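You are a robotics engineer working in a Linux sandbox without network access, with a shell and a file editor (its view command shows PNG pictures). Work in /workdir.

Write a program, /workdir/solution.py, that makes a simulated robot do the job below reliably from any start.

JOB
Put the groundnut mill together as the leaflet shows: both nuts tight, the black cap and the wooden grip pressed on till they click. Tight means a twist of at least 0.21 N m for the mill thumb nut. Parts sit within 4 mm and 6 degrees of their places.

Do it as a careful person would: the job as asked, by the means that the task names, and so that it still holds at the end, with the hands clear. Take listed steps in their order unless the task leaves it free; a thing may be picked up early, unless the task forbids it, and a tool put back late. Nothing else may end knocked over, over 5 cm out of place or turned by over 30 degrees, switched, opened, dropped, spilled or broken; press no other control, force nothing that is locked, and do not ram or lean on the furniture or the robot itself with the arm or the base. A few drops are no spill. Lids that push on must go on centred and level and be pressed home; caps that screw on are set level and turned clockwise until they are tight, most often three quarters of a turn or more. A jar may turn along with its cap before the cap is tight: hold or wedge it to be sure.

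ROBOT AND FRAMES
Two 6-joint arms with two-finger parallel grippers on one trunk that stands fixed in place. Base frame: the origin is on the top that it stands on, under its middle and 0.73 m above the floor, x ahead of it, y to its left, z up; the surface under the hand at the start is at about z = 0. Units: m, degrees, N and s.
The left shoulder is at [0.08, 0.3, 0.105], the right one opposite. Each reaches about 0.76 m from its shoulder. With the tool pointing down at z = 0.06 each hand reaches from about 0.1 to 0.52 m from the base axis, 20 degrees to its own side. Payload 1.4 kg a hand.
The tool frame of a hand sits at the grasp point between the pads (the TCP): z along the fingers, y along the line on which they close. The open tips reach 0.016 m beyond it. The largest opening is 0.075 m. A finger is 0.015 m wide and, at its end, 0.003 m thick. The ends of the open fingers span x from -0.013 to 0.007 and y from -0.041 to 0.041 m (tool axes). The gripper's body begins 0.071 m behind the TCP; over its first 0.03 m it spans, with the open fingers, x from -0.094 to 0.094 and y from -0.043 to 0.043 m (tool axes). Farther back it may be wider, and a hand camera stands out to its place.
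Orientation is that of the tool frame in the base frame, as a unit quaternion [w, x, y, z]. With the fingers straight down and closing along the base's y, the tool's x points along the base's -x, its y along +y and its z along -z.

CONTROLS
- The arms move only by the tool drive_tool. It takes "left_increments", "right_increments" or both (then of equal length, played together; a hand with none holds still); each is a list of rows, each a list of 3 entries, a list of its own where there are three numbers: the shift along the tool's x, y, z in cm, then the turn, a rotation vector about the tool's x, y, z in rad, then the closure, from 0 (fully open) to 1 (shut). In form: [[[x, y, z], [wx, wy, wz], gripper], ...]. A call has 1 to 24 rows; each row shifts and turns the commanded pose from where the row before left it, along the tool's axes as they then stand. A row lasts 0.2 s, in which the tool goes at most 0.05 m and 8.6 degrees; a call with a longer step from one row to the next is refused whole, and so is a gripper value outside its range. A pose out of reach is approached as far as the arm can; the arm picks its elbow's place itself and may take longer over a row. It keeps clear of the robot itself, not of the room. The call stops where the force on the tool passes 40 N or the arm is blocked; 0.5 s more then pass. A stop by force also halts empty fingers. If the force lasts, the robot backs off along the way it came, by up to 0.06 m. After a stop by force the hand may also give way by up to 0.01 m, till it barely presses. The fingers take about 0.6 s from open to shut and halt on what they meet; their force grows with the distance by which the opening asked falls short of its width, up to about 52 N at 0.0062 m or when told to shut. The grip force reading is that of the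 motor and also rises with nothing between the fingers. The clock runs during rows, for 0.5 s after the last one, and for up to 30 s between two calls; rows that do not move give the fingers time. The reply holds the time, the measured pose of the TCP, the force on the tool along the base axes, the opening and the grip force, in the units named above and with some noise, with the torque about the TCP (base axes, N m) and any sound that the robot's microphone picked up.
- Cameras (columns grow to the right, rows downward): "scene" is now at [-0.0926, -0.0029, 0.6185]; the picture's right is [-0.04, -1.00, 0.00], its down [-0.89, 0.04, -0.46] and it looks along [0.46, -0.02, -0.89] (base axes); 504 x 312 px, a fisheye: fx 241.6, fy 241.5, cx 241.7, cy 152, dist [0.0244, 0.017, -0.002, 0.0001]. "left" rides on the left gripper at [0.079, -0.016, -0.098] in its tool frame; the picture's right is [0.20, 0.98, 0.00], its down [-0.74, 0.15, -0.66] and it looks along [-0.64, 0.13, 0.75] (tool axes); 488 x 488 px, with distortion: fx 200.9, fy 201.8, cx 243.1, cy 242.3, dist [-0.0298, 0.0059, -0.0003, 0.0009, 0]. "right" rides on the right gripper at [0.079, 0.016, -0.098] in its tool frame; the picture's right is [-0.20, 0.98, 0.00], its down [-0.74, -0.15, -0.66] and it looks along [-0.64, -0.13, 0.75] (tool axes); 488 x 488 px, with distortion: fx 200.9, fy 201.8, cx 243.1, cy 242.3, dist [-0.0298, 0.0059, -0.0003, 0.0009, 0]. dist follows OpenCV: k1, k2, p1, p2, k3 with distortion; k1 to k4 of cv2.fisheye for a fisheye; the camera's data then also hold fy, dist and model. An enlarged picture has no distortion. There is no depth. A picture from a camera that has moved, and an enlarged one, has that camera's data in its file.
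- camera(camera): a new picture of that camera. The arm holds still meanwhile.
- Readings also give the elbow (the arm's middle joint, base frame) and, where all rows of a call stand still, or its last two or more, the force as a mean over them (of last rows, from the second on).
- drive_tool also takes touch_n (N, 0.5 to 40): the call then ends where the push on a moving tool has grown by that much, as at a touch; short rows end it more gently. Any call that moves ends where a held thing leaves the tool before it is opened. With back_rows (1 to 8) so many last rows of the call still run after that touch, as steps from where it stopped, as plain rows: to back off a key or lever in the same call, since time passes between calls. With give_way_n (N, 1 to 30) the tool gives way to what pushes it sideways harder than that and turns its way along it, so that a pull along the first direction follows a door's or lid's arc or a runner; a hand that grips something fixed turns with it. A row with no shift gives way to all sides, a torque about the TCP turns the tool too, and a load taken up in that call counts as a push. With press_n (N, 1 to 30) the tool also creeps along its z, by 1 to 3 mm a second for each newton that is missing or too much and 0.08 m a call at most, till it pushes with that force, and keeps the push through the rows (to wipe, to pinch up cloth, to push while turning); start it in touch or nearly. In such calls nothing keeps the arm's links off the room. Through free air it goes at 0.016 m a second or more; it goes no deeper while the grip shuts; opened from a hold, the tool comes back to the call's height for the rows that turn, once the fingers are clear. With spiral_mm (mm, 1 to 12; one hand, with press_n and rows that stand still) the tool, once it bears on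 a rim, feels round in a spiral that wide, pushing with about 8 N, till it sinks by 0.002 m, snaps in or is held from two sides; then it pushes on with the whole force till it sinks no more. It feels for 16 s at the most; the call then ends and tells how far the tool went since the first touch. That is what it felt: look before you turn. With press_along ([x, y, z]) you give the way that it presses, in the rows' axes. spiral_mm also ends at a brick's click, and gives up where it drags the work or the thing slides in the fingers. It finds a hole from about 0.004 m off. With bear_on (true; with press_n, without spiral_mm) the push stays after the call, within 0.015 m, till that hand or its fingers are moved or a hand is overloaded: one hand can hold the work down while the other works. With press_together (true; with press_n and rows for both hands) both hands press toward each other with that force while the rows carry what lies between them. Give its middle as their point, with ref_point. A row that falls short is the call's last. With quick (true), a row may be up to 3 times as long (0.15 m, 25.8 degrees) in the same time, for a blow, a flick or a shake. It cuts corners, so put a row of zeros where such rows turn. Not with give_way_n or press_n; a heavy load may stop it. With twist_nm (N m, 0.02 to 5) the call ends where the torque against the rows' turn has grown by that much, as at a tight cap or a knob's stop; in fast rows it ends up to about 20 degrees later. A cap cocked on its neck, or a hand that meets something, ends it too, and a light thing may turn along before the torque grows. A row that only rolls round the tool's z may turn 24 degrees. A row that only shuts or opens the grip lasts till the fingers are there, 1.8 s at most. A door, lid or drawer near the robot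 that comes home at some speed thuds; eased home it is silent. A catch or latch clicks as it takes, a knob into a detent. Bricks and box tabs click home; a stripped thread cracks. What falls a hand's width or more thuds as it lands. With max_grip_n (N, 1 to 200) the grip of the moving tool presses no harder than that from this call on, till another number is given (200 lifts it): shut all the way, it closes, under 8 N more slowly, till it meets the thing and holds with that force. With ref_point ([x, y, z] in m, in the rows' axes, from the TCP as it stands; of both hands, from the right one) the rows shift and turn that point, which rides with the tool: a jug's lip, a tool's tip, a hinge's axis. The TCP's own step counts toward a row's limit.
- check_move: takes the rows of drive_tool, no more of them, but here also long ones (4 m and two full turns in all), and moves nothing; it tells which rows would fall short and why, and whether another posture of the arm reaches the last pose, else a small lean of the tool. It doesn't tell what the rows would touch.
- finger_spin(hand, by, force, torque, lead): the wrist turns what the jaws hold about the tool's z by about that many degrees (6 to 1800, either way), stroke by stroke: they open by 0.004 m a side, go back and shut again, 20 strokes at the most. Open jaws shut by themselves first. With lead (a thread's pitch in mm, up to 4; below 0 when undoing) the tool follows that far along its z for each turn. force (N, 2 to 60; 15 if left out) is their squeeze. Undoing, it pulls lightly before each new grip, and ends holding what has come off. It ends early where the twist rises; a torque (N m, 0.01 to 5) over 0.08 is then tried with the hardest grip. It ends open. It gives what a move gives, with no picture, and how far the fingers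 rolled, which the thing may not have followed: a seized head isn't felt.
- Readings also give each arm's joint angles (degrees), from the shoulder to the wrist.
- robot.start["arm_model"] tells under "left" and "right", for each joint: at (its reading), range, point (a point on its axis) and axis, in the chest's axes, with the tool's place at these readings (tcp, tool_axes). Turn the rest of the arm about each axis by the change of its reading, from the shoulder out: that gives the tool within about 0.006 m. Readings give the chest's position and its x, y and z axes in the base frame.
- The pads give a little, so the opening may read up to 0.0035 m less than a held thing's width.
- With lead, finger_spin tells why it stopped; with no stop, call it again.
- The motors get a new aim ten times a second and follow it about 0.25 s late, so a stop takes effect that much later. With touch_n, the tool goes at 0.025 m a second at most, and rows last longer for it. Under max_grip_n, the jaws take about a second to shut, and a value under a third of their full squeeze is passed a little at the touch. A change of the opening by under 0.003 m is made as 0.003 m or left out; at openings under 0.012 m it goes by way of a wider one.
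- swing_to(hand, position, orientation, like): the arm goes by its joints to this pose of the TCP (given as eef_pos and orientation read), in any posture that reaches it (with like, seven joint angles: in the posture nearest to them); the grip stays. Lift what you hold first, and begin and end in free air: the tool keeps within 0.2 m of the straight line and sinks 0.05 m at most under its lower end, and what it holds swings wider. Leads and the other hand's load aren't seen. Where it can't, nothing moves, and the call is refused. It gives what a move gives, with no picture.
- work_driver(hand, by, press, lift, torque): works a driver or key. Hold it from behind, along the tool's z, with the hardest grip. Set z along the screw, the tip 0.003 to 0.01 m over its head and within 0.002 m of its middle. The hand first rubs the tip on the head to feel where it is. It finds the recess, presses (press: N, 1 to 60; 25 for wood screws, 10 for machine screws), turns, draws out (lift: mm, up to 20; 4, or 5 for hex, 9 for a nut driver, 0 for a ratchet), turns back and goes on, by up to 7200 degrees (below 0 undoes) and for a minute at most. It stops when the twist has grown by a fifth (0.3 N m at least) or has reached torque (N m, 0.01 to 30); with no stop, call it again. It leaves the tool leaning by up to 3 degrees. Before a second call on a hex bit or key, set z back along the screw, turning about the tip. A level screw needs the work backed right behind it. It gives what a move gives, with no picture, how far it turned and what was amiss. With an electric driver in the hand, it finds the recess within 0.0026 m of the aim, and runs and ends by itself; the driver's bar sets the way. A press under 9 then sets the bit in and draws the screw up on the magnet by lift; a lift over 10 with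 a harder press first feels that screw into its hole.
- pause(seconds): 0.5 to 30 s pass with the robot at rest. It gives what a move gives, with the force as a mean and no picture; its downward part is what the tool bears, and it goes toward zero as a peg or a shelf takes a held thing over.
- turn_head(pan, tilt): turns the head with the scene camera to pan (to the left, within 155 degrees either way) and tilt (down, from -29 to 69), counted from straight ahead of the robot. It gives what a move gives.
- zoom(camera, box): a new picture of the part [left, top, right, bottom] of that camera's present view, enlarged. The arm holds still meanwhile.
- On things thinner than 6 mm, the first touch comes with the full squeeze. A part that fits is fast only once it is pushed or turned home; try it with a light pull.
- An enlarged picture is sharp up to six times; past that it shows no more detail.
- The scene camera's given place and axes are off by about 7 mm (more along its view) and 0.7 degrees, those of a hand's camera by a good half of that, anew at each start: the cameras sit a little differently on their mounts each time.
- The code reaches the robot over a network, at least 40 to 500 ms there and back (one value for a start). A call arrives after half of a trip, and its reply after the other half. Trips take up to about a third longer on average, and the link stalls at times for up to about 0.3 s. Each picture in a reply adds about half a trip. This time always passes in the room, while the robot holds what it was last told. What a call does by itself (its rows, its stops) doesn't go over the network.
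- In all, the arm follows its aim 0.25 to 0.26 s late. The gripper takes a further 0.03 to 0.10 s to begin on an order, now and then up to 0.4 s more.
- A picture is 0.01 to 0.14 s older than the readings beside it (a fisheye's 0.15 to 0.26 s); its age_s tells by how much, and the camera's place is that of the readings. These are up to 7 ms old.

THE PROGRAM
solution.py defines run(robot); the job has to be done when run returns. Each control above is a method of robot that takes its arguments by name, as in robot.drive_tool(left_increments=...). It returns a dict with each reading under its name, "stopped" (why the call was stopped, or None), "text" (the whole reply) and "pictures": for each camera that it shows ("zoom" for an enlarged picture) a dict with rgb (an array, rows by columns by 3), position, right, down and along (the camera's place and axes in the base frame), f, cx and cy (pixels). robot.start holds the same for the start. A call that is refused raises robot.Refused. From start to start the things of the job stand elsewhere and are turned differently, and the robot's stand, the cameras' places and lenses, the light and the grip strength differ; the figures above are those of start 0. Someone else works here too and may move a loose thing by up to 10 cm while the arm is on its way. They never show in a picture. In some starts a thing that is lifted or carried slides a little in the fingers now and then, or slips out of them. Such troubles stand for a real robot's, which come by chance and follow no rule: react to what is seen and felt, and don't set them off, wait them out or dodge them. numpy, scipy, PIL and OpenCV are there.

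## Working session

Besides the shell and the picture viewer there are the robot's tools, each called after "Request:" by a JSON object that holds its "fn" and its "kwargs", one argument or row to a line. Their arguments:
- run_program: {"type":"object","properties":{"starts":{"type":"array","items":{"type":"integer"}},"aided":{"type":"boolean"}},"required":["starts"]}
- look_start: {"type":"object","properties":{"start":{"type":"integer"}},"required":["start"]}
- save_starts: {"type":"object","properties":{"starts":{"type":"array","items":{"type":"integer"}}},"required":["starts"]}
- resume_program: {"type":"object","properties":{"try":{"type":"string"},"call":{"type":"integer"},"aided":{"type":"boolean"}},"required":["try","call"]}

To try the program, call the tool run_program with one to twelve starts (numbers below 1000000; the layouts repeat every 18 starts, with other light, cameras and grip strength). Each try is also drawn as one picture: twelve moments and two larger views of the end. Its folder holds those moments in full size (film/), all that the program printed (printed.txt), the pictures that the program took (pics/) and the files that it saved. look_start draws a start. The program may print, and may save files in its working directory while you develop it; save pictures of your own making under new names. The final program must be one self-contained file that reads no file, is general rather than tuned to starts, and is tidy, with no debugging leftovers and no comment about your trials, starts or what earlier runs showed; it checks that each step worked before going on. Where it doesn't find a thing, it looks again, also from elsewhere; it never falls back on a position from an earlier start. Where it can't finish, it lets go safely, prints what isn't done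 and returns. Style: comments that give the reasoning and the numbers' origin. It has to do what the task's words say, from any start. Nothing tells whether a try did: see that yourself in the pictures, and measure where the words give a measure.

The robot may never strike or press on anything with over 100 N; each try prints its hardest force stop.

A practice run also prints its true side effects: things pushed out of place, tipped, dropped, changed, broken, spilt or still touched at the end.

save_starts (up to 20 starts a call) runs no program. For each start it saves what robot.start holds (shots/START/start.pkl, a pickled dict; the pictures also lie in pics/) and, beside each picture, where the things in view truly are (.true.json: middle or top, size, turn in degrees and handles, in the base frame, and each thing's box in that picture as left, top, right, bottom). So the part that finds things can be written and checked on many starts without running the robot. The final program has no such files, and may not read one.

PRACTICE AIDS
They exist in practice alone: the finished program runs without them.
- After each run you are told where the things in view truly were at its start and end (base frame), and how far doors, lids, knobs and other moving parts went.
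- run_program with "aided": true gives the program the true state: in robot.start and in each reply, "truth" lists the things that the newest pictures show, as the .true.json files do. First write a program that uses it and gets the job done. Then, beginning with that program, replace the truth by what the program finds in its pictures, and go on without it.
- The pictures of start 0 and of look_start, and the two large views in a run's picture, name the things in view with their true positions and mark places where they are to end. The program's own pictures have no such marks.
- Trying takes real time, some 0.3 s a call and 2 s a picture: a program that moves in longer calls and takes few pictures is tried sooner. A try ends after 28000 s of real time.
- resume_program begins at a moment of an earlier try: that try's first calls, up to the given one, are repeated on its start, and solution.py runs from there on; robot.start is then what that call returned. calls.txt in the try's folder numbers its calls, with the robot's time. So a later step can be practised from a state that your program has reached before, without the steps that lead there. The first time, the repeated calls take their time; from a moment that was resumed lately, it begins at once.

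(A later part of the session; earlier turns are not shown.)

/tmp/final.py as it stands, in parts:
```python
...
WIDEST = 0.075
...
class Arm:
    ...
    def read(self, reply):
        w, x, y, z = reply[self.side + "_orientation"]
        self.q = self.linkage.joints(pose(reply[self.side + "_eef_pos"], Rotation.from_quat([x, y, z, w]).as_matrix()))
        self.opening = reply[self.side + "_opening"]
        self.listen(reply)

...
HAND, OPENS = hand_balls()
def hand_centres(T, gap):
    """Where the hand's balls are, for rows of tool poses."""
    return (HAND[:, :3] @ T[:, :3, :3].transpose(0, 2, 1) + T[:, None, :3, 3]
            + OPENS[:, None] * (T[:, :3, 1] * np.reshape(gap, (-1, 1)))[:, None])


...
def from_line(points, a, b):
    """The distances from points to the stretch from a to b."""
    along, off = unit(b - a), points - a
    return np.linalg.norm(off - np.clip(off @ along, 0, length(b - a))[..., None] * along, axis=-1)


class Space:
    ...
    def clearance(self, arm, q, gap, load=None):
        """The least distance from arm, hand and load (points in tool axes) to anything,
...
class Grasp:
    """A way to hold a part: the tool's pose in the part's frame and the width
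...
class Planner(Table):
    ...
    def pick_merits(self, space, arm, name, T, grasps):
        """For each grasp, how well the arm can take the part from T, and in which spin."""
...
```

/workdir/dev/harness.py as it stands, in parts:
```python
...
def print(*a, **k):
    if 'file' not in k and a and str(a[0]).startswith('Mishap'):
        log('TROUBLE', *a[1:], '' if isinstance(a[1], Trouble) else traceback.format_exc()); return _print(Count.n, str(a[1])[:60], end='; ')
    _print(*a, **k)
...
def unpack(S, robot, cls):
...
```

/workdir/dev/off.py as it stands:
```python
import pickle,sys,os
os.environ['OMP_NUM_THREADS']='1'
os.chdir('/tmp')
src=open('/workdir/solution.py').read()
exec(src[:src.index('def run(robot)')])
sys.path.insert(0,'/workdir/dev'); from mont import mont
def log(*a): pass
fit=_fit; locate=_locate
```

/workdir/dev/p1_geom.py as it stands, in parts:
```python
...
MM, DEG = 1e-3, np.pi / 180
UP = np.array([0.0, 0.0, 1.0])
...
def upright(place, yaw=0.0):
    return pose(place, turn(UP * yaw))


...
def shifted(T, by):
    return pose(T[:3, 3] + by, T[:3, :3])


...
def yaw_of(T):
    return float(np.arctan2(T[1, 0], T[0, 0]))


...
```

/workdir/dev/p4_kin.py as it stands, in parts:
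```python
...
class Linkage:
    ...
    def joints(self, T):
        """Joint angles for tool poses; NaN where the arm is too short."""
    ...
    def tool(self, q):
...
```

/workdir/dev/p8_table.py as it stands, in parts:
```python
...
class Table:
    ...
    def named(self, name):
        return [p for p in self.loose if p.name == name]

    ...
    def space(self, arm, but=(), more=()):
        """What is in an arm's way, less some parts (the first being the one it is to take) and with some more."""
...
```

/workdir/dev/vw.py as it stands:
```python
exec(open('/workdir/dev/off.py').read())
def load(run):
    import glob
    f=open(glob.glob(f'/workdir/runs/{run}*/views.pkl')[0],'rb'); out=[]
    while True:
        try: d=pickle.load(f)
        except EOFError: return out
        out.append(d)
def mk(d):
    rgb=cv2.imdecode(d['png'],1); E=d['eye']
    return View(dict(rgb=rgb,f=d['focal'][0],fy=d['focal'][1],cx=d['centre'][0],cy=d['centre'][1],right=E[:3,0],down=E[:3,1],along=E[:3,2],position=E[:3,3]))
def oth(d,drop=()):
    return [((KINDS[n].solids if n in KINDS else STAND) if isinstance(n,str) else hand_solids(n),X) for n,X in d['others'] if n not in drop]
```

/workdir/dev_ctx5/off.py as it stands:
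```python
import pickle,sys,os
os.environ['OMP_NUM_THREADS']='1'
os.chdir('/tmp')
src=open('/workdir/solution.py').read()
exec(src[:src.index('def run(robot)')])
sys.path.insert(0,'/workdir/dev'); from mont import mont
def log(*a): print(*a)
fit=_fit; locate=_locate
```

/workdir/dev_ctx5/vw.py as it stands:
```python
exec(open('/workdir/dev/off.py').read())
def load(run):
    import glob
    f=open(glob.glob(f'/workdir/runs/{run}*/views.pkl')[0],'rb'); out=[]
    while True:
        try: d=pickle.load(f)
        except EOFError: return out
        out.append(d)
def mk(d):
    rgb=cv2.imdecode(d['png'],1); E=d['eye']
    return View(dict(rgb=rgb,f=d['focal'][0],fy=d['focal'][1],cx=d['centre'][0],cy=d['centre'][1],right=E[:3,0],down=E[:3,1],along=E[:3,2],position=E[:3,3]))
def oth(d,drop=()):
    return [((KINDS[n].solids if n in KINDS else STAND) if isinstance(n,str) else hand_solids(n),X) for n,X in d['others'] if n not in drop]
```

Request:
{"fn": "run_program", "kwargs": {
  "starts": [55,56,58,60,63,67,69,68,70,71,57,61],
  "aided": true
}}

```text
start 55: the program ran to its end; ended at 1448 s after 739 calls; force stops 0; side effects: none; picture: runs/046_start55/film.png
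truly, at the start (base frame, m): paste bowl middle [0.408, 0.245, 0.017], turned -64.0 degrees; mill spindle middle [0.461, -0.197, 0.1], turned -90.0 degrees; lower burr middle [0.186, -0.157, 0.008], turned 150.0 degrees; upper burr middle [0.107, 0.11, 0.011], turned -171.0 degrees; feed worm middle [0.462, -0.311, 0.017], turned 120.0 degrees; mill hopper middle [0.218, 0.294, 0.026], turned -130.0 degrees; bridge bar middle [0.198, 0.054, 0.007], turned -107.0 degrees; spacer collar middle [0.628, -0.239, 0.015], turned -133.0 degrees; mill crank middle [0.479, -0.002, 0.021], turned -90.0 degrees; mill thumb nut middle [0.314, -0.135, 0.01], turned 94.0 degrees; mill thumb nut middle [0.465, -0.116, 0.01], turned 116.0 degrees; spindle cap middle [0.231, -0.29, 0.01], turned 120.0 degrees; crank grip middle [0.359, -0.193, 0.014], turned 180.0 degrees; little burner cap middle [0.425, -0.385, 0.008], turned -90.0 degrees; spindle holder middle [0.461, -0.197, 0.023], turned -90.0 degrees; burner crown middle [0.425, -0.48, 0.011], turned -90.0 degrees
truly, at the end (base frame, m): paste bowl middle [0.356, 0.02, 0.047], turned -74.0 degrees; lower burr middle [0.355, 0.021, 0.07], turned 179.0 degrees; upper burr middle [0.355, 0.02, 0.088], turned 150.0 degrees; feed worm middle [0.355, 0.02, 0.115], turned 149.0 degrees; mill hopper middle [0.355, 0.02, 0.12], turned 90.0 degrees; bridge bar middle [0.355, 0.02, 0.153], turned -91.0 degrees; spacer collar middle [0.355, 0.019, 0.175], turned -156.0 degrees; mill crank middle [0.357, -0.027, 0.209], turned -88.0 degrees; mill thumb nut middle [0.355, -0.052, 0.169], turned 89.0 degrees; mill thumb nut middle [0.355, 0.092, 0.169], turned 127.0 degrees; spindle cap middle [0.356, 0.019, 0.216], turned 131.0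 degrees; crank grip middle [0.359, -0.075, 0.229], turned -166.0 degrees
The mill is together.

start 56: the program ran to its end; ended at 1598 s after 765 calls; force stops 0; side effects: none; picture: runs/046_start56/film.png
truly, at the start (base frame, m): paste bowl middle [0.54, 0.321, 0.017], turned -179.0 degrees; mill spindle middle [0.471, -0.21, 0.1], turned -88.0 degrees; lower burr middle [0.226, -0.094, 0.008], turned 85.0 degrees; upper burr middle [0.132, 0.038, 0.011], turned 76.0 degrees; feed worm middle [0.406, 0.242, 0.017], turned -34.0 degrees; mill hopper middle [0.228, 0.261, 0.026], turned -3.0 degrees; bridge bar middle [0.246, 0.108, 0.007], turned -56.0 degrees; spacer collar middle [0.492, -0.099, 0.015], turned 168.0 degrees; mill crank middle [0.519, 0.035, 0.021], turned -82.0 degrees; mill thumb nut middle [0.484, 0.223, 0.01], turned -9.0 degrees; mill thumb nut middle [0.301, -0.038, 0.01], turned 126.0 degrees; spindle cap middle [0.302, -0.127, 0.01], turned -158.0 degrees; crank grip middle [0.091, -0.136, 0.013], turned 83.0 degrees; little burner cap middle [0.475, -0.335, 0.008], turned -90.0 degrees; spindle holder middle [0.471, -0.21, 0.023], turned -88.0 degrees; square pan support middle [0.32, -0.385, 0.023], turned -90.0 degrees
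truly, at the end (base frame, m): paste bowl middle [0.405, 0.071, 0.047], turned 151.0 degrees; lower burr middle [0.405, 0.071, 0.07], turned 109.0 degrees; upper burr middle [0.405, 0.071, 0.088], turned 137.0 degrees; feed worm middle [0.405, 0.071, 0.115], turned -33.0 degrees; mill hopper middle [0.405, 0.07, 0.12], turned -90.0 degrees; bridge bar middle [0.405, 0.071, 0.153], turned -90.0 degrees; spacer collar middle [0.404, 0.07, 0.175], turned 115.0 degrees; mill crank middle [0.404, 0.024, 0.209], turned -90.0 degrees; mill thumb nut middle [0.405, 0.142, 0.169], turned -40.0 degrees; mill thumb nut middle [0.405, -0.002, 0.169], turned 96.0 degrees; spindle cap middle [0.405, 0.069, 0.216], turned -159.0 degrees; crank grip middle [0.404, -0.024, 0.229], turned -179.0 degrees
The mill is together.

start 58: the program ran to its end; ended at 2348 s after 804 calls; force stops 0; side effects: none; picture: runs/046_start58/film.png
truly, at the start (base frame, m): paste bowl middle [0.406, 0.247, 0.017], turned -85.0 degrees; mill spindle middle [0.471, -0.175, 0.1], turned -87.0 degrees; lower burr middle [0.302, -0.255, 0.008], turned 0.0 degrees; upper burr middle [0.394, -0.276, 0.011], turned 158.0 degrees; feed worm middle [0.228, -0.092, 0.017], turned 117.0 degrees; mill hopper middle [0.24, 0.256, 0.026], turned 4.0 degrees; bridge bar middle [0.159, 0.137, 0.007], turned 158.0 degrees; spacer collar middle [0.07, -0.036, 0.015], turned -109.0 degrees; mill crank middle [0.488, 0.044, 0.021], turned 75.0 degrees; mill thumb nut middle [0.24, 0.001, 0.01], turned 78.0 degrees; mill thumb nut middle [0.359, -0.124, 0.01], turned -127.0 degrees; spindle cap middle [0.184, -0.225, 0.01], turned -28.0 degrees; crank grip middle [0.476, -0.071,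 0.014], turned -129.0 degrees; little burner cap middle [0.425, -0.385, 0.008], turned -90.0 degrees; spindle holder middle [0.471, -0.175, 0.023], turned -87.0 degrees; burner crown middle [0.425, -0.48, 0.011], turned -90.0 degrees
truly, at the end (base frame, m): paste bowl middle [0.356, 0.019, 0.047], turned -98.0 degrees; mill spindle middle [0.356, 0.02, 0.124], turned -62.0 degrees; lower burr middle [0.356, 0.019, 0.07], turned 20.0 degrees; upper burr middle [0.356, 0.019, 0.088], turned 176.0 degrees; feed worm middle [0.356, 0.02, 0.115], turned 137.0 degrees; mill hopper middle [0.355, 0.019, 0.12], turned -90.0 degrees; bridge bar middle [0.356, 0.02, 0.153], turned 90.0 degrees; spacer collar middle [0.07, -0.036, 0.015], turned -109.0 degrees; mill crank middle [0.488, 0.044, 0.021], turned 75.0 degrees; mill thumb nut middle [0.355, 0.092, 0.169], turned 102.0 degrees; mill thumb nut middle [0.355, -0.052, 0.169], turned -154.0 degrees; spindle cap middle [0.184, -0.225, 0.01], turned -28.0 degrees
150 the upper burr is not where it was; 529 the fingers did not get to the collar: it was out of reach; 530 no arm can bring the collar from where it lies; 530 no arm can bring the collar from where it lies; 535 the fingers did not get to the collar: it was out of reach; 542 the fingers did not get to the collar: it was out of reach; 543 no arm can bring the collar from where it lies; 551 no arm can bring the collar from where it lies; 557 no arm can bring the collar from where it lies; 567 no arm can bring the collar from where it lies; 623 the collar does not show; 678 the collar does not show; 734 the collar does not show; 750 no arm can bring the collar from where it lies; 802 the collar does not show; Giving up: the collar does not show. Not done: collar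, crank, cap, grip

start 60: the program ran to its end; ended at 1698 s after 826 calls; force stops 0; side effects: none; picture: runs/046_start60/film.png
truly, at the start (base frame, m): paste bowl middle [0.436, 0.328, 0.017], turned 32.0 degrees; mill spindle middle [0.53, -0.145, 0.1], turned -90.0 degrees; lower burr middle [0.247, -0.056, 0.008], turned -74.0 degrees; upper burr middle [0.575, -0.286, 0.011], turned 78.0 degrees; feed worm middle [0.461, -0.096, 0.017], turned 172.0 degrees; mill hopper middle [0.211, 0.229, 0.026], turned 54.0 degrees; bridge bar middle [0.178, 0.049, 0.007], turned 3.0 degrees; spacer collar middle [0.351, -0.139, 0.015], turned -44.0 degrees; mill crank middle [0.368, -0.078, 0.021], turned -172.0 degrees; mill thumb nut middle [0.266, -0.126, 0.01], turned -14.0 degrees; mill thumb nut middle [0.105, -0.023, 0.01], turned 53.0 degrees; spindle cap middle [0.41, -0.219, 0.01], turned 174.0 degrees; crank grip middle [0.101, -0.098, 0.013], turned 179.0 degrees; little burner cap middle [0.475, -0.335, 0.008], turned -90.0 degrees; square pan support middle [0.32, -0.385, 0.023], turned -90.0 degrees; burner crown middle [0.475, -0.43, 0.011], turned -90.0 degrees
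truly, at the end (base frame, m): paste bowl middle [0.405, 0.071, 0.047], turned -9.0 degrees; lower burr middle [0.405, 0.07, 0.07], turned -45.0 degrees; upper burr middle [0.405, 0.07, 0.088], turned 127.0 degrees; feed worm middle [0.405, 0.071, 0.115], turned 154.0 degrees; mill hopper middle [0.405, 0.071, 0.12], turned 90.0 degrees; bridge bar middle [0.405, 0.071, 0.153], turned 90.0 degrees; spacer collar middle [0.405, 0.071, 0.175], turned -12.0 degrees; mill crank middle [0.406, 0.025, 0.209], turned -90.0 degrees; mill thumb nut middle [0.405, 0.142, 0.169], turned 10.0 degrees; mill thumb nut middle [0.405, -0.002, 0.169], turned -48.0 degrees; spindle cap middle [0.406, 0.07, 0.215], turned -128.0 degrees; crank grip middle [0.407, -0.023, 0.231], turned 180.0 degrees
The mill is together.

start 63: the program ran to its end; ended at 2065 s after 822 calls; force stops 0; side effects: none; picture: runs/046_start63/film.png
truly, at the start (base frame, m): paste bowl middle [0.428, 0.279, 0.017], turned 67.0 degrees; mill spindle middle [0.383, -0.245, 0.1], turned -119.0 degrees; lower burr middle [0.115, -0.143, 0.008], turned 173.0 degrees; upper burr middle [0.394, -0.134, 0.011], turned -115.0 degrees; feed worm middle [0.186, 0.127, 0.017], turned 166.0 degrees; mill hopper middle [0.259, 0.27, 0.026], turned 91.0 degrees; bridge bar middle [0.152, -0.003, 0.007], turned 99.0 degrees; spacer collar middle [0.265, -0.117, 0.015], turned -1.0 degrees; mill crank middle [0.402, 0.168, 0.021], turned -9.0 degrees; mill thumb nut middle [0.475, 0.051, 0.01], turned 77.0 degrees; mill thumb nut middle [0.26, -0.29, 0.01], turned -61.0 degrees; spindle cap middle [0.491, -0.287, 0.01], turned -21.0 degrees; crank grip middle [0.284, -0.181, 0.014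], turned -168.0 degrees; spindle holder middle [0.383, -0.245, 0.023], turned -123.0 degrees; little burner cap middle [0.425, -0.385, 0.008], turned -90.0 degrees; burner crown middle [0.425, -0.48, 0.011], turned -90.0 degrees
truly, at the end (base frame, m): paste bowl middle [0.354, 0.02, 0.047], turned 47.0 degrees; lower burr middle [0.356, 0.021, 0.07], turned -147.0 degrees; upper burr middle [0.356, 0.021, 0.088], turned -107.0 degrees; feed worm middle [0.355, 0.02, 0.115], turned 63.0 degrees; mill hopper middle [0.355, 0.021, 0.12], turned 90.0 degrees; bridge bar middle [0.355, 0.021, 0.153], turned 90.0 degrees; spacer collar middle [0.356, 0.021, 0.175], turned 60.0 degrees; mill crank middle [0.357, -0.026, 0.209], turned -89.0 degrees; mill thumb nut middle [0.355, 0.092, 0.169], turned 77.0 degrees; mill thumb nut middle [0.355, -0.052, 0.169], turned -54.0 degrees; spindle cap middle [0.356, 0.02, 0.216], turned 18.0 degrees; crank grip middle [0.357, -0.073, 0.23], turned 171.0 degrees
179 the worm has slipped out of the fingers; The mill is together.

start 67: the program ran to its end; ended at 1666 s after 817 calls; force stops 0; side effects: none; picture: runs/046_start67/film.png
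truly, at the start (base frame, m): paste bowl middle [0.497, 0.353, 0.017], turned 142.0 degrees; mill spindle middle [0.484, -0.051, 0.1], turned -94.0 degrees; lower burr middle [0.123, 0.064, 0.008], turned 23.0 degrees; upper burr middle [0.354, -0.127, 0.011], turned -169.0 degrees; feed worm middle [0.21, 0.091, 0.017], turned -77.0 degrees; mill hopper middle [0.294, 0.343, 0.026], turned -150.0 degrees; bridge bar middle [0.28, 0.156, 0.007], turned 95.0 degrees; spacer collar middle [0.59, -0.206, 0.015], turned 46.0 degrees; mill crank middle [0.56, 0.172, 0.021], turned -85.0 degrees; mill thumb nut middle [0.403, -0.053, 0.01], turned 106.0 degrees; mill thumb nut middle [0.172, -0.09, 0.01], turned 38.0 degrees; spindle cap middle [0.307, -0.216, 0.01], turned -30.0 degrees; crank grip middle [0.273, -0.096, 0.014], turned 82.0 degrees; square pan support middle [0.32, -0.335, 0.023], turned -90.0 degrees; little burner cap middle [0.475, -0.285, 0.008], turned -90.0 degrees; burner crown middle [0.475, -0.38, 0.011], turned -90.0 degrees
truly, at the end (base frame, m): paste bowl middle [0.405, 0.121, 0.047], turned 102.0 degrees; lower burr middle [0.404, 0.121, 0.07], turned 113.0 degrees; upper burr middle [0.405, 0.121, 0.088], turned -143.0 degrees; feed worm middle [0.405, 0.12, 0.115], turned -35.0 degrees; mill hopper middle [0.404, 0.12, 0.12], turned 90.0 degrees; bridge bar middle [0.405, 0.12, 0.153], turned 91.0 degrees; spacer collar middle [0.404, 0.119, 0.175], turned 102.0 degrees; mill crank middle [0.405, 0.073, 0.209], turned -90.0 degrees; mill thumb nut middle [0.405, 0.048, 0.169], turned 81.0 degrees; mill thumb nut middle [0.405, 0.192, 0.169], turned 67.0 degrees; spindle cap middle [0.405, 0.118, 0.216], turned -46.0 degrees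; crank grip middle [0.405, 0.025, 0.229], turned -178.0 degrees
287 the nut has slipped out of the fingers; The mill is together.

start 69: the program ran to its end; ended at 1566 s after 795 calls; force stops 0; side effects: none; picture: runs/046_start69/film.png
truly, at the start (base frame, m): paste bowl middle [0.517, 0.312, 0.017], turned -89.0 degrees; mill spindle middle [0.453, -0.172, 0.1], turned -88.0 degrees; lower burr middle [0.253, -0.071, 0.008], turned 175.0 degrees; upper burr middle [0.164, -0.179, 0.011], turned -93.0 degrees; feed worm middle [0.28, 0.068, 0.017], turned -163.0 degrees; mill hopper middle [0.23, 0.296, 0.026], turned 126.0 degrees; bridge bar middle [0.211, 0.083, 0.007], turned 78.0 degrees; spacer collar middle [0.459, -0.091, 0.015], turned 156.0 degrees; mill crank middle [0.541, 0.099, 0.021], turned 65.0 degrees; mill thumb nut middle [0.553, -0.153, 0.01], turned 99.0 degrees; mill thumb nut middle [0.538, -0.031, 0.01], turned -51.0 degrees; spindle cap middle [0.395, -0.078, 0.01], turned -127.0 degrees; crank grip middle [0.3, -0.226, 0.014], turned -170.0 degrees; little burner cap middle [0.475, -0.335, 0.008], turned -90.0 degrees; square pan support middle [0.32, -0.385, 0.023], turned -90.0 degrees; spindle holder middle [0.453, -0.172, 0.023], turned -88.0 degrees
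truly, at the end (base frame, m): paste bowl middle [0.406, 0.07, 0.047], turned -109.0 degrees; lower burr middle [0.405, 0.07, 0.07], turned -165.0 degrees; upper burr middle [0.405, 0.07, 0.088], turned -40.0 degrees; feed worm middle [0.405, 0.07, 0.115], turned -163.0 degrees; mill hopper middle [0.405, 0.07, 0.12], turned 89.0 degrees; bridge bar middle [0.405, 0.071, 0.153], turned 89.0 degrees; spacer collar middle [0.404, 0.069, 0.175], turned 124.0 degrees; mill crank middle [0.405, 0.023, 0.209], turned -90.0 degrees; mill thumb nut middle [0.405, -0.002, 0.169], turned 74.0 degrees; mill thumb nut middle [0.405, 0.142, 0.169], turned 14.0 degrees; spindle cap middle [0.405, 0.069, 0.216], turned -57.0 degrees; crank grip middle [0.404, -0.024, 0.229], turned 179.0 degrees
The mill is together.

start 68: the program ran to its end; ended at 1997 s after 1044 calls; force stops 0; side effects: none; picture: runs/046_start68/film.png
truly, at the start (base frame, m): paste bowl middle [0.393, 0.515, 0.017], turned -100.0 degrees; mill spindle middle [0.513, 0.026, 0.1], turned -86.0 degrees; lower burr middle [0.164, 0.291, 0.008], turned 143.0 degrees; upper burr middle [0.34, -0.036, 0.011], turned 85.0 degrees; feed worm middle [0.302, 0.309, 0.017], turned 28.0 degrees; mill hopper middle [0.211, 0.494, 0.026], turned 160.0 degrees; bridge bar middle [0.258, 0.181, 0.007], turned -83.0 degrees; spacer collar middle [0.506, 0.15, 0.015], turned -162.0 degrees; mill crank middle [0.539, 0.272, 0.021], turned -98.0 degrees; mill thumb nut middle [0.398, 0.099, 0.01], turned -83.0 degrees; mill thumb nut middle [0.347, 0.038, 0.01], turned -113.0 degrees; spindle cap middle [0.322, 0.089, 0.01], turned -83.0 degrees; crank grip middle [0.607, -0.064, 0.014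], turned -96.0 degrees; mill stand middle [0.405, 0.27, 0.089], turned -90.0 degrees; burner crown middle [0.475, -0.23, 0.011], turned -90.0 degrees; one-ring cooker middle [0.448, -0.42, 0.04], turned -90.0 degrees
truly, at the end (base frame, m): paste bowl middle [0.404, 0.27, 0.047], turned -141.0 degrees; mill spindle middle [0.404, 0.27, 0.124], turned 28.0 degrees; lower burr middle [0.404, 0.271, 0.07], turned 121.0 degrees; upper burr middle [0.404, 0.27, 0.088], turned 126.0 degrees; feed worm middle [0.404, 0.27, 0.115], turned 36.0 degrees; mill hopper middle [0.404, 0.27, 0.12], turned 90.0 degrees; bridge bar middle [0.404, 0.27, 0.153], turned -90.0 degrees; spacer collar middle [0.404, 0.269, 0.175], turned -158.0 degrees; mill crank middle [0.402, 0.223, 0.209], turned -92.0 degrees; mill thumb nut middle [0.404, 0.198, 0.169], turned -24.0 degrees; mill thumb nut middle [0.405, 0.342, 0.169], turned -93.0 degrees; spindle cap middle [0.404, 0.269, 0.216], turned 46.0 degrees; crank grip middle [0.4, 0.175, 0.23], turned -162.0 degrees
108 the lower burr is not where it was; 345 the left arm was stopped on its way: stopped in row 10 (left; 456 the nut is not where it was; 480 the nut has slipped out of the fingers; 658 the nut does not go on; The mill is together.

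start 70: the program ran to its end; ended at 2006 s after 880 calls; force stops 0; side effects: none; picture: runs/046_start70/film.png
truly, at the start (base frame, m): paste bowl middle [0.415, 0.504, 0.017], turned -118.0 degrees; mill spindle middle [0.43, 0.064, 0.1], turned -70.0 degrees; lower burr middle [0.177, 0.112, 0.008], turned 53.0 degrees; upper burr middle [0.288, 0.095, 0.011], turned 27.0 degrees; feed worm middle [0.169, 0.279, 0.017], turned -91.0 degrees; mill hopper middle [0.206, 0.495, 0.026], turned -24.0 degrees; bridge bar middle [0.292, 0.275, 0.007], turned -81.0 degrees; spacer collar middle [0.528, 0.136, 0.015], turned -143.0 degrees; mill crank middle [0.524, 0.315, 0.021], turned -91.0 degrees; mill thumb nut middle [0.393, -0.042, 0.01], turned -53.0 degrees; mill thumb nut middle [0.194, 0.227, 0.01], turned 147.0 degrees; spindle cap middle [0.177, 0.006, 0.01], turned -103.0 degrees; crank grip middle [0.265, -0.005, 0.014], turned 112.0 degrees; mill stand middle [0.405, 0.27, 0.089], turned -90.0 degrees; burner crown middle [0.475, -0.23, 0.011], turned -90.0 degrees; one-ring cooker middle [0.448, -0.42, 0.04], turned -90.0 degrees
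truly, at the end (base frame, m): paste bowl middle [0.405, 0.27, 0.047], turned -148.0 degrees; mill spindle middle [0.405, 0.269, 0.124], turned 30.0 degrees; lower burr middle [0.405, 0.27, 0.07], turned -165.0 degrees; upper burr middle [0.405, 0.27, 0.088], turned 66.0 degrees; feed worm middle [0.405, 0.27, 0.115], turned -122.0 degrees; mill hopper middle [0.405, 0.27, 0.12], turned -90.0 degrees; bridge bar middle [0.405, 0.27, 0.153], turned -91.0 degrees; spacer collar middle [0.405, 0.269, 0.175], turned -131.0 degrees; mill crank middle [0.405, 0.222, 0.209], turned -90.0 degrees; mill thumb nut middle [0.405, 0.342, 0.169], turned -20.0 degrees; mill thumb nut middle [0.405, 0.198, 0.169], turned 144.0 degrees; spindle cap middle [0.405, 0.268, 0.216], turned -14.0 degrees; crank grip middle [0.404, 0.174, 0.229], turned 172.0 degrees
226 the hopper is not where it was; The mill is together.

start 71: the program ran to its end; ended at 1742 s after 820 calls; force stops 0; side effects: none; picture: runs/046_start71/film.png
truly, at the start (base frame, m): paste bowl middle [0.494, 0.271, 0.017], turned 113.0 degrees; mill spindle middle [0.51, -0.102, 0.1], turned -76.0 degrees; lower burr middle [0.382, -0.225, 0.008], turned -170.0 degrees; upper burr middle [0.285, -0.242, 0.011], turned -104.0 degrees; feed worm middle [0.177, -0.156, 0.017], turned 44.0 degrees; mill hopper middle [0.296, 0.298, 0.026], turned -133.0 degrees; bridge bar middle [0.195, 0.018, 0.007], turned -137.0 degrees; spacer collar middle [0.301, -0.029, 0.015], turned -42.0 degrees; mill crank middle [0.535, 0.105, 0.021], turned -79.0 degrees; mill thumb nut middle [0.279, -0.101, 0.01], turned -102.0 degrees; mill thumb nut middle [0.534, -0.201, 0.01], turned -133.0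 degrees; spindle cap middle [0.406, -0.115, 0.01], turned -178.0 degrees; crank grip middle [0.243, -0.155, 0.014], turned 172.0 degrees; little burner cap middle [0.475, -0.335, 0.008], turned -90.0 degrees; square pan support middle [0.32, -0.385, 0.023], turned -90.0 degrees; burner crown middle [0.475, -0.43, 0.011], turned -90.0 degrees
truly, at the end (base frame, m): paste bowl middle [0.406, 0.071, 0.047], turned 83.0 degrees; lower burr middle [0.405, 0.069, 0.07], turned -120.0 degrees; upper burr middle [0.405, 0.069, 0.088], turned -84.0 degrees; feed worm middle [0.405, 0.07, 0.115], turned 49.0 degrees; mill hopper middle [0.405, 0.07, 0.12], turned 90.0 degrees; bridge bar middle [0.406, 0.07, 0.153], turned -90.0 degrees; spacer collar middle [0.406, 0.069, 0.175], turned -44.0 degrees; mill crank middle [0.406, 0.023, 0.209], turned -91.0 degrees; mill thumb nut middle [0.405, 0.142, 0.169], turned -81.0 degrees; mill thumb nut middle [0.405, -0.002, 0.169], turned -117.0 degrees; spindle cap middle [0.407, 0.069, 0.216], turned 159.0 degrees; crank grip middle [0.406, -0.024, 0.23], turned 179.0 degrees
The mill is together.

start 57: the program ran to its end; ended at 1723 s after 853 calls; force stops 0; side effects: none; picture: runs/046_start57/film.png
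truly, at the start (base frame, m): paste bowl middle [0.472, 0.343, 0.017], turned -78.0 degrees; mill spindle middle [0.49, -0.079, 0.1], turned -95.0 degrees; lower burr middle [0.313, -0.049, 0.008], turned -95.0 degrees; upper burr middle [0.185, -0.014, 0.011], turned -85.0 degrees; feed worm middle [0.282, 0.119, 0.017], turned 10.0 degrees; mill hopper middle [0.295, 0.369, 0.026], turned -179.0 degrees; bridge bar middle [0.223, 0.22, 0.007], turned 137.0 degrees; spacer collar middle [0.409, -0.097, 0.015], turned 131.0 degrees; mill crank middle [0.517, 0.055, 0.021], turned 73.0 degrees; mill thumb nut middle [0.57, -0.194, 0.01], turned -109.0 degrees; mill thumb nut middle [0.367, -0.185, 0.01], turned 74.0 degrees; spindle cap middle [0.417, -0.195, 0.01], turned -77.0 degrees; crank grip middle [0.492, -0.198, 0.014], turned -99.0 degrees; little burner cap middle [0.475, -0.285, 0.008], turned -90.0 degrees; square pan support middle [0.32, -0.335, 0.023], turned -90.0 degrees; burner crown middle [0.475, -0.38, 0.011], turned -90.0 degrees
truly, at the end (base frame, m): paste bowl middle [0.405, 0.121, 0.047], turned -107.0 degrees; lower burr middle [0.405, 0.121, 0.07], turned -67.0 degrees; upper burr middle [0.405, 0.12, 0.088], turned -44.0 degrees; feed worm middle [0.405, 0.12, 0.115], turned 5.0 degrees; mill hopper middle [0.406, 0.12, 0.12], turned 90.0 degrees; bridge bar middle [0.405, 0.12, 0.153], turned 90.0 degrees; spacer collar middle [0.405, 0.12, 0.175], turned 173.0 degrees; mill crank middle [0.406, 0.073, 0.209], turned -88.0 degrees; mill thumb nut middle [0.405, 0.048, 0.169], turned -81.0 degrees; mill thumb nut middle [0.405, 0.192, 0.169], turned 103.0 degrees; spindle cap middle [0.404, 0.118, 0.216], turned 43.0 degrees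; crank grip middle [0.407, 0.025, 0.229], turned -150.0 degrees
600 the crank is not where it was; 626 the crank has slipped out of the fingers; The mill is together.

start 61: the program ran to its end; ended at 161 s after 78 calls; force stops 0; side effects: none; picture: runs/046_start61/film.png
truly, at the start (base frame, m): paste bowl middle [0.486, 0.328, 0.017], turned -54.0 degrees; mill spindle middle [0.53, -0.115, 0.1], turned -88.0 degrees; lower burr middle [0.345, -0.094, 0.008], turned 8.0 degrees; upper burr middle [0.166, -0.015, 0.011], turned -20.0 degrees; feed worm middle [0.458, -0.143, 0.017], turned -91.0 degrees; mill hopper middle [0.248, 0.302, 0.026], turned 6.0 degrees; bridge bar middle [0.167, 0.099, 0.007], turned 16.0 degrees; spacer collar middle [0.461, -0.096, 0.015], turned 93.0 degrees; mill crank middle [0.526, 0.156, 0.021], turned -60.0 degrees; mill thumb nut middle [0.248, -0.124, 0.01], turned -176.0 degrees; mill thumb nut middle [0.587, -0.271, 0.01], turned -170.0 degrees; spindle cap middle [0.291, -0.245, 0.01], turned 84.0 degrees; crank grip middle [0.343, -0.19, 0.014], turned -144.0 degrees; little burner cap middle [0.475, -0.335, 0.008], turned -90.0 degrees; square pan support middle [0.32, -0.385, 0.023], turned -90.0 degrees; burner crown middle [0.475, -0.43, 0.011], turned -90.0 degrees
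truly, at the end (base frame, m): paste bowl middle [0.406, 0.071, 0.047], turned -84.0 degrees; mill spindle middle [0.211, -0.092, 0.005], turned -40.0 degrees; lower burr middle [0.345, -0.094, 0.008], turned 8.0 degrees; upper burr middle [0.166, -0.015, 0.011], turned -20.0 degrees; feed worm middle [0.458, -0.143, 0.017], turned -91.0 degrees; mill hopper middle [0.248, 0.302, 0.026], turned 6.0 degrees; bridge bar middle [0.167, 0.099, 0.007], turned 16.0 degrees; spacer collar middle [0.461, -0.096, 0.015], turned 93.0 degrees; mill crank middle [0.526, 0.156, 0.021], turned -60.0 degrees; mill thumb nut middle [0.248, -0.124, 0.01], turned -176.0 degrees; mill thumb nut middle [0.587, -0.271, 0.01], turned -170.0 degrees; spindle cap middle [0.291, -0.245, 0.01], turned 84.0 degrees; crank grip middle [0.343, -0.19, 0.014], turned -144.0 degrees
22 the bowl is not where it was; 71 a pose is out of the right arm's reach; 71 a pose is out of the right arm's reach; 71 a pose is out of the right arm's reach; 71 a pose is out of the right arm's reach; 71 a pose is out of the right arm's reach; 71 a pose is out of the right arm's reach; 71 a pose is out of the right arm's reach; 71 a pose is out of the right arm's reach; 71 a pose is out of the right arm's reach; 71 a pose is out of the right arm's reach; 71 a pose is out of the right arm's reach; 71 a pose is out of the right arm's reach; 71 a pose is out of the right arm's reach; 71 a pose is out of the right arm's reach; Giving up: a pose is out of the right arm's reach. Not done: spindle, lower burr, upper burr, worm, hopper, bridge, nut, nut, collar, crank, cap, grip
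```

```bash
cd /workdir/dev; W=190 ./lg 046_start61 56 78 "xxx" | uniq | head -60
```

```text
[56] drive l 21 [300.3 301.4 533.3] F [-1 1 4] M [-0.05 0.14 -0.06] o 47.4 g 0 
[56] sag [-0.54 0.17 0.22 -0.71 0.77 0.78] q [ 0.51 129.76 74.98 39.83 -0.22 -0.34]
[56] sag [-0.4 0.17 0.22 -0.71 0.77 0.78] q [ 0.51 129.76 74.98 39.83 -0.22 -0.34]
[56] travel left q [ 1. 130. 75. 40. -0. -0.] t 3.7
[57] drive r 20 [ 490.9 -128.3 187.9] F [-7 -3 -4] M [-0.03 -0.07 -0.01] o 28.5 g 0 
[57] sag [-0.46 -0.29 -0.35 0.54 0.2 0.2 ] q [21. 72.12 61.29 62.42 1.69 1.2 ]
[57] sag [-0.4 -0.29 -0.35 0.54 0.2 0.2 ] q [21. 72.12 61.29 62.42 1.69 1.2 ]
[57] travel right q [21. 72. 61. 62. 2. 1.] t 3.3
[58] sight holder sup 0.81 d [-1.6 -1.05 -3.82] r [-0.16 -0.26 0.61]
[58] learn right [ 0.15 -0.14 -0.03 -0.57 -1.07 -2.95] [4.02 3.5 3.16] [-0.15 0.23 0.13]
[58] see_lean peg sup 0.64 d [ 0.08 -0.14 0.21] r [-0.45 0.54 0. ]
[59] drive r 4 [ 508.7 -123.8 166.1] F [-7 -1 -3] M [-0.1 0.06 -0.02] o 28.5 g 0 
[59] sag [-0.5 -0.03 0.22 -0.94 0.25 0.44] q [20.69 68.38 61.16 58.94 1.82 1.2 ]
[60] drive r 2 [ 508. -124.2 163.7] F [4 2 3] M [-0.05 0.05 -0.01] o 28.5 g 0 
[60] sag [-0.55 0.12 0.04 -0.52 0.35 0.46] q [20.71 68.52 61.85 58.52 1.72 1.19]
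[61] sight holder sup 0.84 d [ 1.56 -2.11 1.05] r [-0.07 -0.14 -0.32]
[61] learn right [ 0.17 -0.1 -0.03 -0.51 -1.08 -2.93] [3.1 5.35 1.98] [-0.24 0.31 0.2 ]
[61] see_lean peg sup 0.67 d [ 0.01 -0.05 0.27] r [ 0.17 0.05 -0. ]
[62] drive r 4 {'touch_n': 25} [ 526.7 -119.9 142.5] F [-8 -3 -3] M [-0.08 0.05 -0.02] o 28.5 g 0 
[62] sag [-0.54 -0.28 -0.47 -0.45 0.44 0.04] q [20.33 64.31 60.7 55.45 1.95 1.27]
[63] sight holder sup 0.85 d [-0.15 -0.09 -0.62] r [-0.12 0.08 -0.12]
[63] learn right [ 0.17 -0.09 -0.03 -0.5 -1.08 -2.92] [3.13 5.18 2.48] [-0.3 0.2 0.25]
[63] see_lean peg sup 0.72 d [-0.02 0.01 0.18] r [ 0.16 -0.19 -0. ]
[64] drive r 2 [ 528.1 -119. 140.3] F [-8 -2 -2] M [-0.07 0.01 -0.03] o 28.5 g 0 
[64] sag [-0.38 -0.17 -0.2 -0.42 -0.03 0.11] q [20.23 63.77 60.36 55.42 2.41 1.2 ]
[65] drive r 1 [ 527.7 -118.6 140.5] F [2 2 4] M [-0.09 0.18 0.02] o 9.0 g 55 
[65] sag [-0.51 -0.31 -0.4 -0.28 0.18 0.06] q [20.35 63.92 60.56 55.27 2.21 1.25]
[66] drive r 7 [ 527.8 -119.3 197.6] F [-10 -4 -7] M [ 0.05 -0.13 -0.02] o 7.7 g 54 
[66] sag [-0.41 -0.43 -0.8 1.5 0.12 0.13] q [20.26 61.03 43.02 69.93 2.26 1.18]
[67] see_hold spindle sup 0.62 d [ 1.33 -0.66 0.06] r [0.03 0.15 0.11]
[68] drive r 4 [ 526.7 -119.6 217.6] F [-10 -3 -7] M [ 0.04 -0.17 0.04] o 7.7 g 54 
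[68] sag [-0.4 -0.36 -0.67 1.09 0.06 0.11] q [20.25 58.34 33.75 76.86 2.32 1.2 ]
[69] see_hold spindle sup 0.66 d [ 0.79 -0.73 -0.35] r [-0.29 0.66 -0.26]
[70] drive r 3 [ 524.1 -120.2 235.8] F [-9 -4 -8] M [ 0.03 -0.08 0.01] o 7.7 g 54 
[70] sag [-0.45 -0.68 -1.38 0.85 0.07 0.16] q [20.29 54.11 21.7 85.32 2.31 1.15]
[71] see_hold spindle sup 0.65 d [ 1.1 -0.7 -0.75] r [-0.3 0.11 -0.32]
[71] TROUBLE a pose is out of the right arm's reach 
[72] drive r 20 [282.6 -13.6 224.4] F [4 4 4] M [-0.1 0.05 -0.06] o 7.7 g 54 
[72] sag [-0.32 0.38 0.27 -1.27 0.26 -0.29] q [51.28 93.07 76.59 68.09 1.52 1.39]
[72] travel right q [51. 93. 77. 68. 2. 1.] t 6.0
[73] see_hold spindle sup 0.63 d [ 1.14 -0.79 -0.97] r [-0.27 0.05 -0.28]
[74] drive r 3 [278.2 -14.2 207.3] F [4 4 3] M [-0.12 -0.02 -0.01] o 7.7 g 54 
[74] sag [-0.47 0.47 0.45 -1.42 0.19 0.76] q [51.4 94.52 81.87 64.45 2.05 2.4 ]
[75] drive r 5 {'touch_n': 20} [278.6 -15.3 189.1] F [ 0 -1 -2] M [-0.01 0.08 -0.01] o 7.7 g 54 
[75] sag [-0.45 0.34 0.18 -1.35 -0.42 -0.25] q [51.3 95.43 86.92 60.27 1.88 2.51]
[76] drive r 1 [279.9 -13.4 190.9] F [-1 -1 -3] M [0. 0.08 0.01] o 27.5 g 0 
[76] sag [-0.51 0.1 -0.04 -0.46 -0.32 -0.31] q [51.37 95.67 87.14 59.38 1.78 2.57]
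[77] drive r 6 [261.9 -37.2 225.1] F [ 1 0 -1] M [0.06 0. 0.03] o 27.5 g 0 
[77] sag [-0.52 0.26 -0.01 0.4 -0.16 -0.25] q [51.25 99.82 82.44 68.8 1.83 2.24]
[78] drive r 21 [ 297.9 -303.5 535.9] F [0 1 0] M [ 0.05 0.09 -0.02] o 27.5 g 0 
[78] sag [-0.54 0.35 0.34 -0.98 0.04 -0.21] q [ -0.05 129.91 74.66 39.88 -1.01 -0.62]
[78] sag [-0.4 0.35 0.34 -0.98 0.04 -0.21] q [ -0.05 129.91 74.66 39.88 -1.01 -0.62]
[78] travel right q [ -0. 130. 75. 40. -1. -1.] t 3.2
```

```bash
cd /workdir/dev; W=200 ./lg 046_start58 520 570 "   sag|get_bearings|second_eye|TRUTH|reconsider" | head -70; grep -E "CENTRED|SURVEY" ../runs/046_start58/log.txt | head -3 | cut -c1-500
```

```text
[520] drive r 1 [352.8 -49.5 186.2] F [-6 -3 -4] M [ 0. -0.04 -0.02] o 44.0 g 0 
[521] drive r 6 [350.3 -49.9 225.4] F [-7 -4 -6] M [ 0.02 -0.03 -0.05] o 44.0 g 0 
[522] drive r 15 [306.4 -21.5 265.8] F [-1 -2 -4] M [-0.05 0.03 0.1 ] o 44.0 g 0 
[522] travel right q [47. 84. 56. 83. 3. 0.] t 2.4
[523] learn right [ 0.3 0.23 -0.01 3.21 -2.09 -0.68] [-0.15 1.51 -2.11] [ 0.13 0.02 -0.15]
[523] RISE nut -0.2 sup 0.60 TRUE [355, 92, 169] yaw 102 tilt 0 [355, -52, 169] yaw -154 tilt 0
[523] #### saved 9 cpu 140
[523] === TAKE collar right merit 0.14 at [ 61.02 -36.83 15. ] head 160 tilt 43 -> head -0 tilt 43 pt [ 0. 0. 19.] twist 0 skew 0 SEAT
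[524] drive r 24 [119.7 -32.7 122.9] F [4 4 1] M [ 0. -0.06 -0.03] o 40.0 g 0 
[525] drive r 11 [ 62. -29.5 82.6] F [4 4 0] M [-0.02 -0.11 0.05] o 40.0 g 0 
[525] travel right q [ 71. 95. 109. 71. 45. -88.] t 7.3
[526] sight collar sup 0.82 d [-5.77 1.16 1.12] r [ 0.44 0.16 -0.01]
[526] learn right [ 0.34 0.27 0. 3.25 -2.11 -0.65] [ 5.62 1.07 -3.26] [-0.11 0.3 0.09]
[527] drive r 4 [ 56.2 -26.5 59.9] F [3 3 1] M [-0.06 -0.11 0.04] o 40.0 g 0 
[528] sight collar sup 0.75 d [-0.4 -0.47 0.43] r [ 0.12 0.09 -0.06]
[528] learn right [ 0.36 0.33 0.01 3.3 -2.13 -0.63] [ 6.05 1.82 -3.85] [-0.15 0.41 0.14]
[529] drive r 4 {'touch_n': 25} [ 56.2 -25.9 59.5] F [2 3 0] M [-0.02 -0.1 0.08] o 40.0 g 0 right hand out of reach, approached as far as the arm can: row 1 (row 1: the arm would meet the robot's body
[529] TROUBLE the fingers did not get to the collar: it was out of reach 
[530] drive r 5 [ 55.8 -29.8 99.4] F [-1 0 -4] M [-0.02 -0.11 -0.04] o 40.0 g 0 
[530] TROUBLE no arm can bring the collar from where it lies 
[530] TROUBLE no arm can bring the collar from where it lies 
[530] === TAKE collar right merit 0.04 at [ 61.02 -36.83 15. ] head 150 tilt 43 -> head -0 tilt 43 pt [ 0. 0. 19.] twist 0 skew 0 SEAT
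[531] drive r 6 [ 62.3 -22.8 86.5] F [2 3 1] M [0.01 0.08 0.04] o 40.0 g 0 
[531] travel right q [ 72. 100. 114. 61. 44. -73.] t 4.0
[532] sight collar sup 0.84 d [-3.56 0.98 1.27] r [ 0.37 0.12 -0.02]
[532] learn right [ 0.38 0.36 0.02 3.33 -2.15 -0.61] [ 4.01 1.41 -3.81] [-0.07 0.29 0.02]
[533] drive r 4 [ 57.9 -27.5 61.9] F [ 1 -1 2] M [-0.04 0.03 0.08] o 40.0 g 0 
[534] sight collar sup 0.74 d [-1.68 -0.27 -0.48] r [ 0.03 0.1 -0.06]
[534] learn right [ 0.38 0.37 0.01 3.34 -2.14 -0.62] [ 5.61 1.72 -3.37] [-0.05 0.4 0. ]
[535] drive r 5 {'touch_n': 25} [ 58.1 -26.7 61.3] F [1 0 3] M [-0.01 0.05 0.05] o 40.0 g 0 right hand out of reach, approached as far as the arm can: row 1 (row 1: the arm would meet the robot's body
[535] TROUBLE the fingers did not get to the collar: it was out of reach 
[536] drive r 5 [ 57.6 -29.4 98.7] F [-1 0 -4] M [ 0.03 0.02 -0.01] o 40.0 g 0 
[536] === TAKE collar right merit -0.01 at [ 61.02 -36.83 15. ] head 160 tilt 43 -> head -0 tilt 43 pt [ 0. 0. 19.] twist 0 skew 0 SEAT
[537] drive r 6 [ 63.3 -25.6 82.3] F [-5 -4 -2] M [-0.01 -0.07 0.01] o 40.0 g 0 
[537] travel right q [ 71. 94. 109. 71. 45. -88.] t 3.1
[538] sight collar sup 0.84 d [-3.74 0.61 0.62] r [ 0.34 0.23 -0.01]
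[538] learn right [ 0.37 0.36 0.01 3.34 -2.14 -0.62] [ 4.2 1.69 -3.22] [-0.07 0.35 0.01]
[539] drive r 4 [ 58.4 -23.4 60.7] F [3 2 2] M [ 0. -0.07 0.01] o 40.0 g 0 
[540] drive r 2 [ 57.7 -25.8 58.7] F [3 4 0] M [-0.06 -0.03 0.03] o 40.0 g 0 
[541] sight collar sup 0.74 d [-1.52 -0.09 0.53] r [ 0.17 0.03 -0.05]
[541] learn right [ 0.37 0.36 0.01 3.33 -2.14 -0.62] [ 5.7 1.89 -3.74] [-0.18 0.43 0.11]
[542] drive r 4 {'touch_n': 25} [ 57.8 -26.2 57.8] F [3 3 1] M [-0.07 -0.06 0.04] o 40.0 g 0 right hand out of reach, approached as far as the arm can: row 1 (row 1: the arm would meet the robot's bod
[542] TROUBLE the fingers did not get to the collar: it was out of reach 
[543] drive r 5 [ 57.7 -28.2 96.7] F [ 0 0 -2] M [ 0.02 -0.08 0.02] o 40.0 g 0 
[543] TROUBLE no arm can bring the collar from where it lies 
[544] drive r 24 [ 353.8 -184.2 405.3] F [-1 1 -3] M [-0.1 0.08 0.09] o 40.0 g 0 
[545] drive r 11 [ 301. -302.7 542.5] F [-1 2 -3] M [-0.06 0.07 0. ] o 40.0 g 0 
[545] travel right q [ -3. 129. 74. 39. 3. 2.] t 5.8
[551] SURVEY [345.62 18.78] [('holder', [461, -176]), ('crank', [480, 43]), ('grip', [466, -73]), ('cap', [174, -226]), ('collar', [61, -37])]
[551] TROUBLE no arm can bring the collar from where it lies 
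[557] SURVEY [345.62 18.78] [('holder', [461, -176]), ('crank', [480, 43]), ('grip', [466, -73]), ('cap', [174, -226]), ('collar', [61, -37])]
[557] TROUBLE no arm can bring the collar from where it lies 
[563] SURVEY [345.62 18.78] [('holder', [461, -176]), ('crank', [480, 43]), ('grip', [466, -73]), ('cap', [174, -226])]
[564] drive l 24 [335.5 196. 179.7] F [0 1 2] M [ 0.02 -0.12 0.03] o 43.7 g 0 
[565] drive l 13 [118.7 50.6 129.6] F [1 1 2] M [-0.04 -0.02 0.04] o 43.7 g 0 
[566] drive l 1 [117.8 51. 128.8] F [-1 5 -3] M [-0.05 -0.03 0.01] o 74.8 g 0 
[566] travel left q [-76. 92. 91. 82. 0. -7.] t 16.2
[567] TROUBLE no arm can bring the collar from where it lies 
[568] drive l 24 [438. 303. 375.7] F [ 1 -1 -2] M [-0.07 0.12 0.01] o 74.8 g 0 
[569] drive l 12 [294.3 303.1 539.5] F [ 1 -1 1] M [-0.02 0.1 0.03] o 74.8 g 0 
[569] travel left q [ -0. 130. 74. 40. 1. 2.] t 8.8
[14] SURVEY [351.28  20.32] [('holder', [466, -174]), ('bowl', [403, 248]), ('hopper', [238, 257]), ('crank', [485, 45]), ('bridge', [156, 138]), ('nut', [237, 1]), ('nut', [355, -124]), ('grip', [472, -71]), ('upper burr', [390, -275]), ('lower burr', [298, -254]), ('collar', [67, -35]), ('worm', [224, -92]), ('cap', [180, -225]), ('spindle', [466, -174])]
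[20] CENTRED [345.62  18.78] [array([4.44, 0.76, 0.25]), array([-4.44, -0.76,  0.57])]
[157] SURVEY [345.62  18.78] [('holder', [461, -176]), ('hopper', [232, 255]), ('crank', [480, 43]), ('bridge', [150, 137]), ('nut', [231, 0]), ('nut', [349, -125]), ('grip', [466, -73]), ('collar', [61, -37]), ('worm', [219, -93]), ('cap', [174, -226]), ('upper burr', [474, -274])]
```

```bash
cd /workdir/dev; grep -m2 "out of reach" ../runs/046_start58/log.txt | cut -c100-; cat > t93.py <<'E'
exec(open('vw.py').read())
class R: pass
J=unpack(pickle.load(open('/workdir/runs/046_start58/state_9.pkl','rb')),R(),Assembler)
arm=J.arms[1]; part=J.named('collar')[0]
print(arm.drift*1000, J.arms[0].drift*1000, J.arms[0].offsets/DEG)
arm.offsets=np.array([0.36,0.33,0.01,3.3,-2.13,-0.63])*DEG; arm.drift=np.array([6.05,1.82,-3.85])*MM; arm.bias=np.eye(4)
sp=J.space(arm,[part])
for h in (160,150):
  g=Grasp((0,0,19),0,43,22)
  for up in (34,25,15,0):
    T=shifted(upright(part.T[:3,3],h*DEG)@g.tool,up*MM*UP); q=arm.joints(T[None])
    c=hand_centres(arm.linkage.tool(q),WIDEST)[0]
    d=np.array([from_line(c,a,b)-HAND[:,3]-r for a,b,r in sp.rods]); i,j=np.unravel_index(d.argmin(),d.shape)
    print(h,up,arm.linkage.tool(q)[0,:3,3]*1000,'guard %.1f'%(d.min()*1000),'rod',i,'ball',HAND[j]*1000,'per rod',np.round(d.min(1)[:2]*1000,1),'clear',sp.clearance(arm,q,g.gap)*1000)
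for a in J.arms:
  sp=J.space(a,[part])
  for z,depth in ((19,None),(22,10),(25,12)):
    gs=[Grasp((0,0,z),0,t,22,depth=depth) for t in (34,43,50,56,62,70)]
    m,s=J.pick_merits(sp,a,'collar',part.T,gs); print(a.side,z,depth,np.round(m,2),[round(yaw_of(x)/DEG) for x in s])
E
python t93.py
```

```text
right hand out of reach, approached as far as the arm can: row 1 (row 1: the arm would meet the robot's body; short by 0.01 m and 0.0 degrees)
Traceback (most recent call last):
  File "/workdir/dev/t93.py", line 1, in <module>
    exec(open('vw.py').read())
    ~~~~^^^^^^^^^^^^^^^^^^^^^^
  File "<string>", line 1, in <module>
  File "<string>", line 8, in <module>
NameError: name '_fit' is not defined. Did you mean: 'fit'?
```

```bash
cd /workdir/dev; sed -i "s/src.index('def run(robot)')/src.rindex('def run(robot)')/" off.py; python t93.py; grep -c "out of reach" ../runs/04[0-6]*/log.txt | grep -v ":0"
```

```text
[-0.15  1.51 -2.11] [ 6.56  1.07 -1.12] [ 0.16 -0.54 -0.23  4.53 -0.64  3.03]
160 34 [ 56.12 -25.97  62.25] guard 5.9 rod 0 ball [-2.  -1.3 13.5  2.5] per rod [ 5.9 22.2] clear [4.95]
160 25 [ 56.11 -26.01  53.25] guard 4.3 rod 0 ball [-2.  -1.3 13.5  2.5] per rod [ 4.3 22.1] clear [4.13]
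160 15 [ 56.09 -26.07  43.25] guard 3.2 rod 0 ball [-9.  -2.2  7.5  3.2] per rod [ 3.2 22.1] clear [3.6]
160 0 [ 56.07 -26.15  28.25] guard 2.7 rod 0 ball [-15.   -3.    0.    4.5] per rod [ 2.7 22. ] clear [3.34]
150 34 [ 55.64 -26.73  63.63] guard 4.7 rod 0 ball [-2.   1.3 13.5  2.5] per rod [ 4.7 21.1] clear [4.35]
150 25 [ 55.62 -26.78  54.63] guard 3.3 rod 0 ball [-2.   1.3 13.5  2.5] per rod [ 3.3 21.1] clear [3.65]
150 15 [ 55.61 -26.83  44.63] guard 2.8 rod 0 ball [-9.   2.2  7.5  3.2] per rod [ 2.8 21.2] clear [3.39]
150 0 [ 55.58 -26.91  29.63] guard 2.7 rod 0 ball [-9.   2.2  7.5  3.2] per rod [ 2.7 21.3] clear [3.34]
left 19 None [-0.38 -0.28 -0.61 -0.37 -0.56 -0.85] [10, 170, 0, 180, -10, -170]
left 22 10 [-0.45 -0.37 -0.49 -0.51 -0.74 -1.07] [10, 170, 180, 180, -10, -170]
left 25 12 [-0.47 -0.39 -0.4  -0.54 -0.79 -1.13] [10, 170, 180, 180, -10, -170]
right 19 None [-0.24 -0.09 -0.02 -0.51 -0.31 -0.7 ] [150, 150, 160, 10, 100, 110]
right 22 10 [-0.04  0.14  0.25 -0.26 -0.34 -0.67] [150, 160, 160, 170, 90, 110]
right 25 12 [ 0.04  0.21  0.33 -0.12 -0.09 -0.61] [150, 160, 160, 140, 110, 110]
../runs/041_start43/log.txt:1
../runs/041_start50/log.txt:1
../runs/046_start56/log.txt:1
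../runs/046_start58/log.txt:6
../runs/046_start60/log.txt:1
../runs/046_start69/log.txt:1
../runs/046_start70/log.txt:1
```

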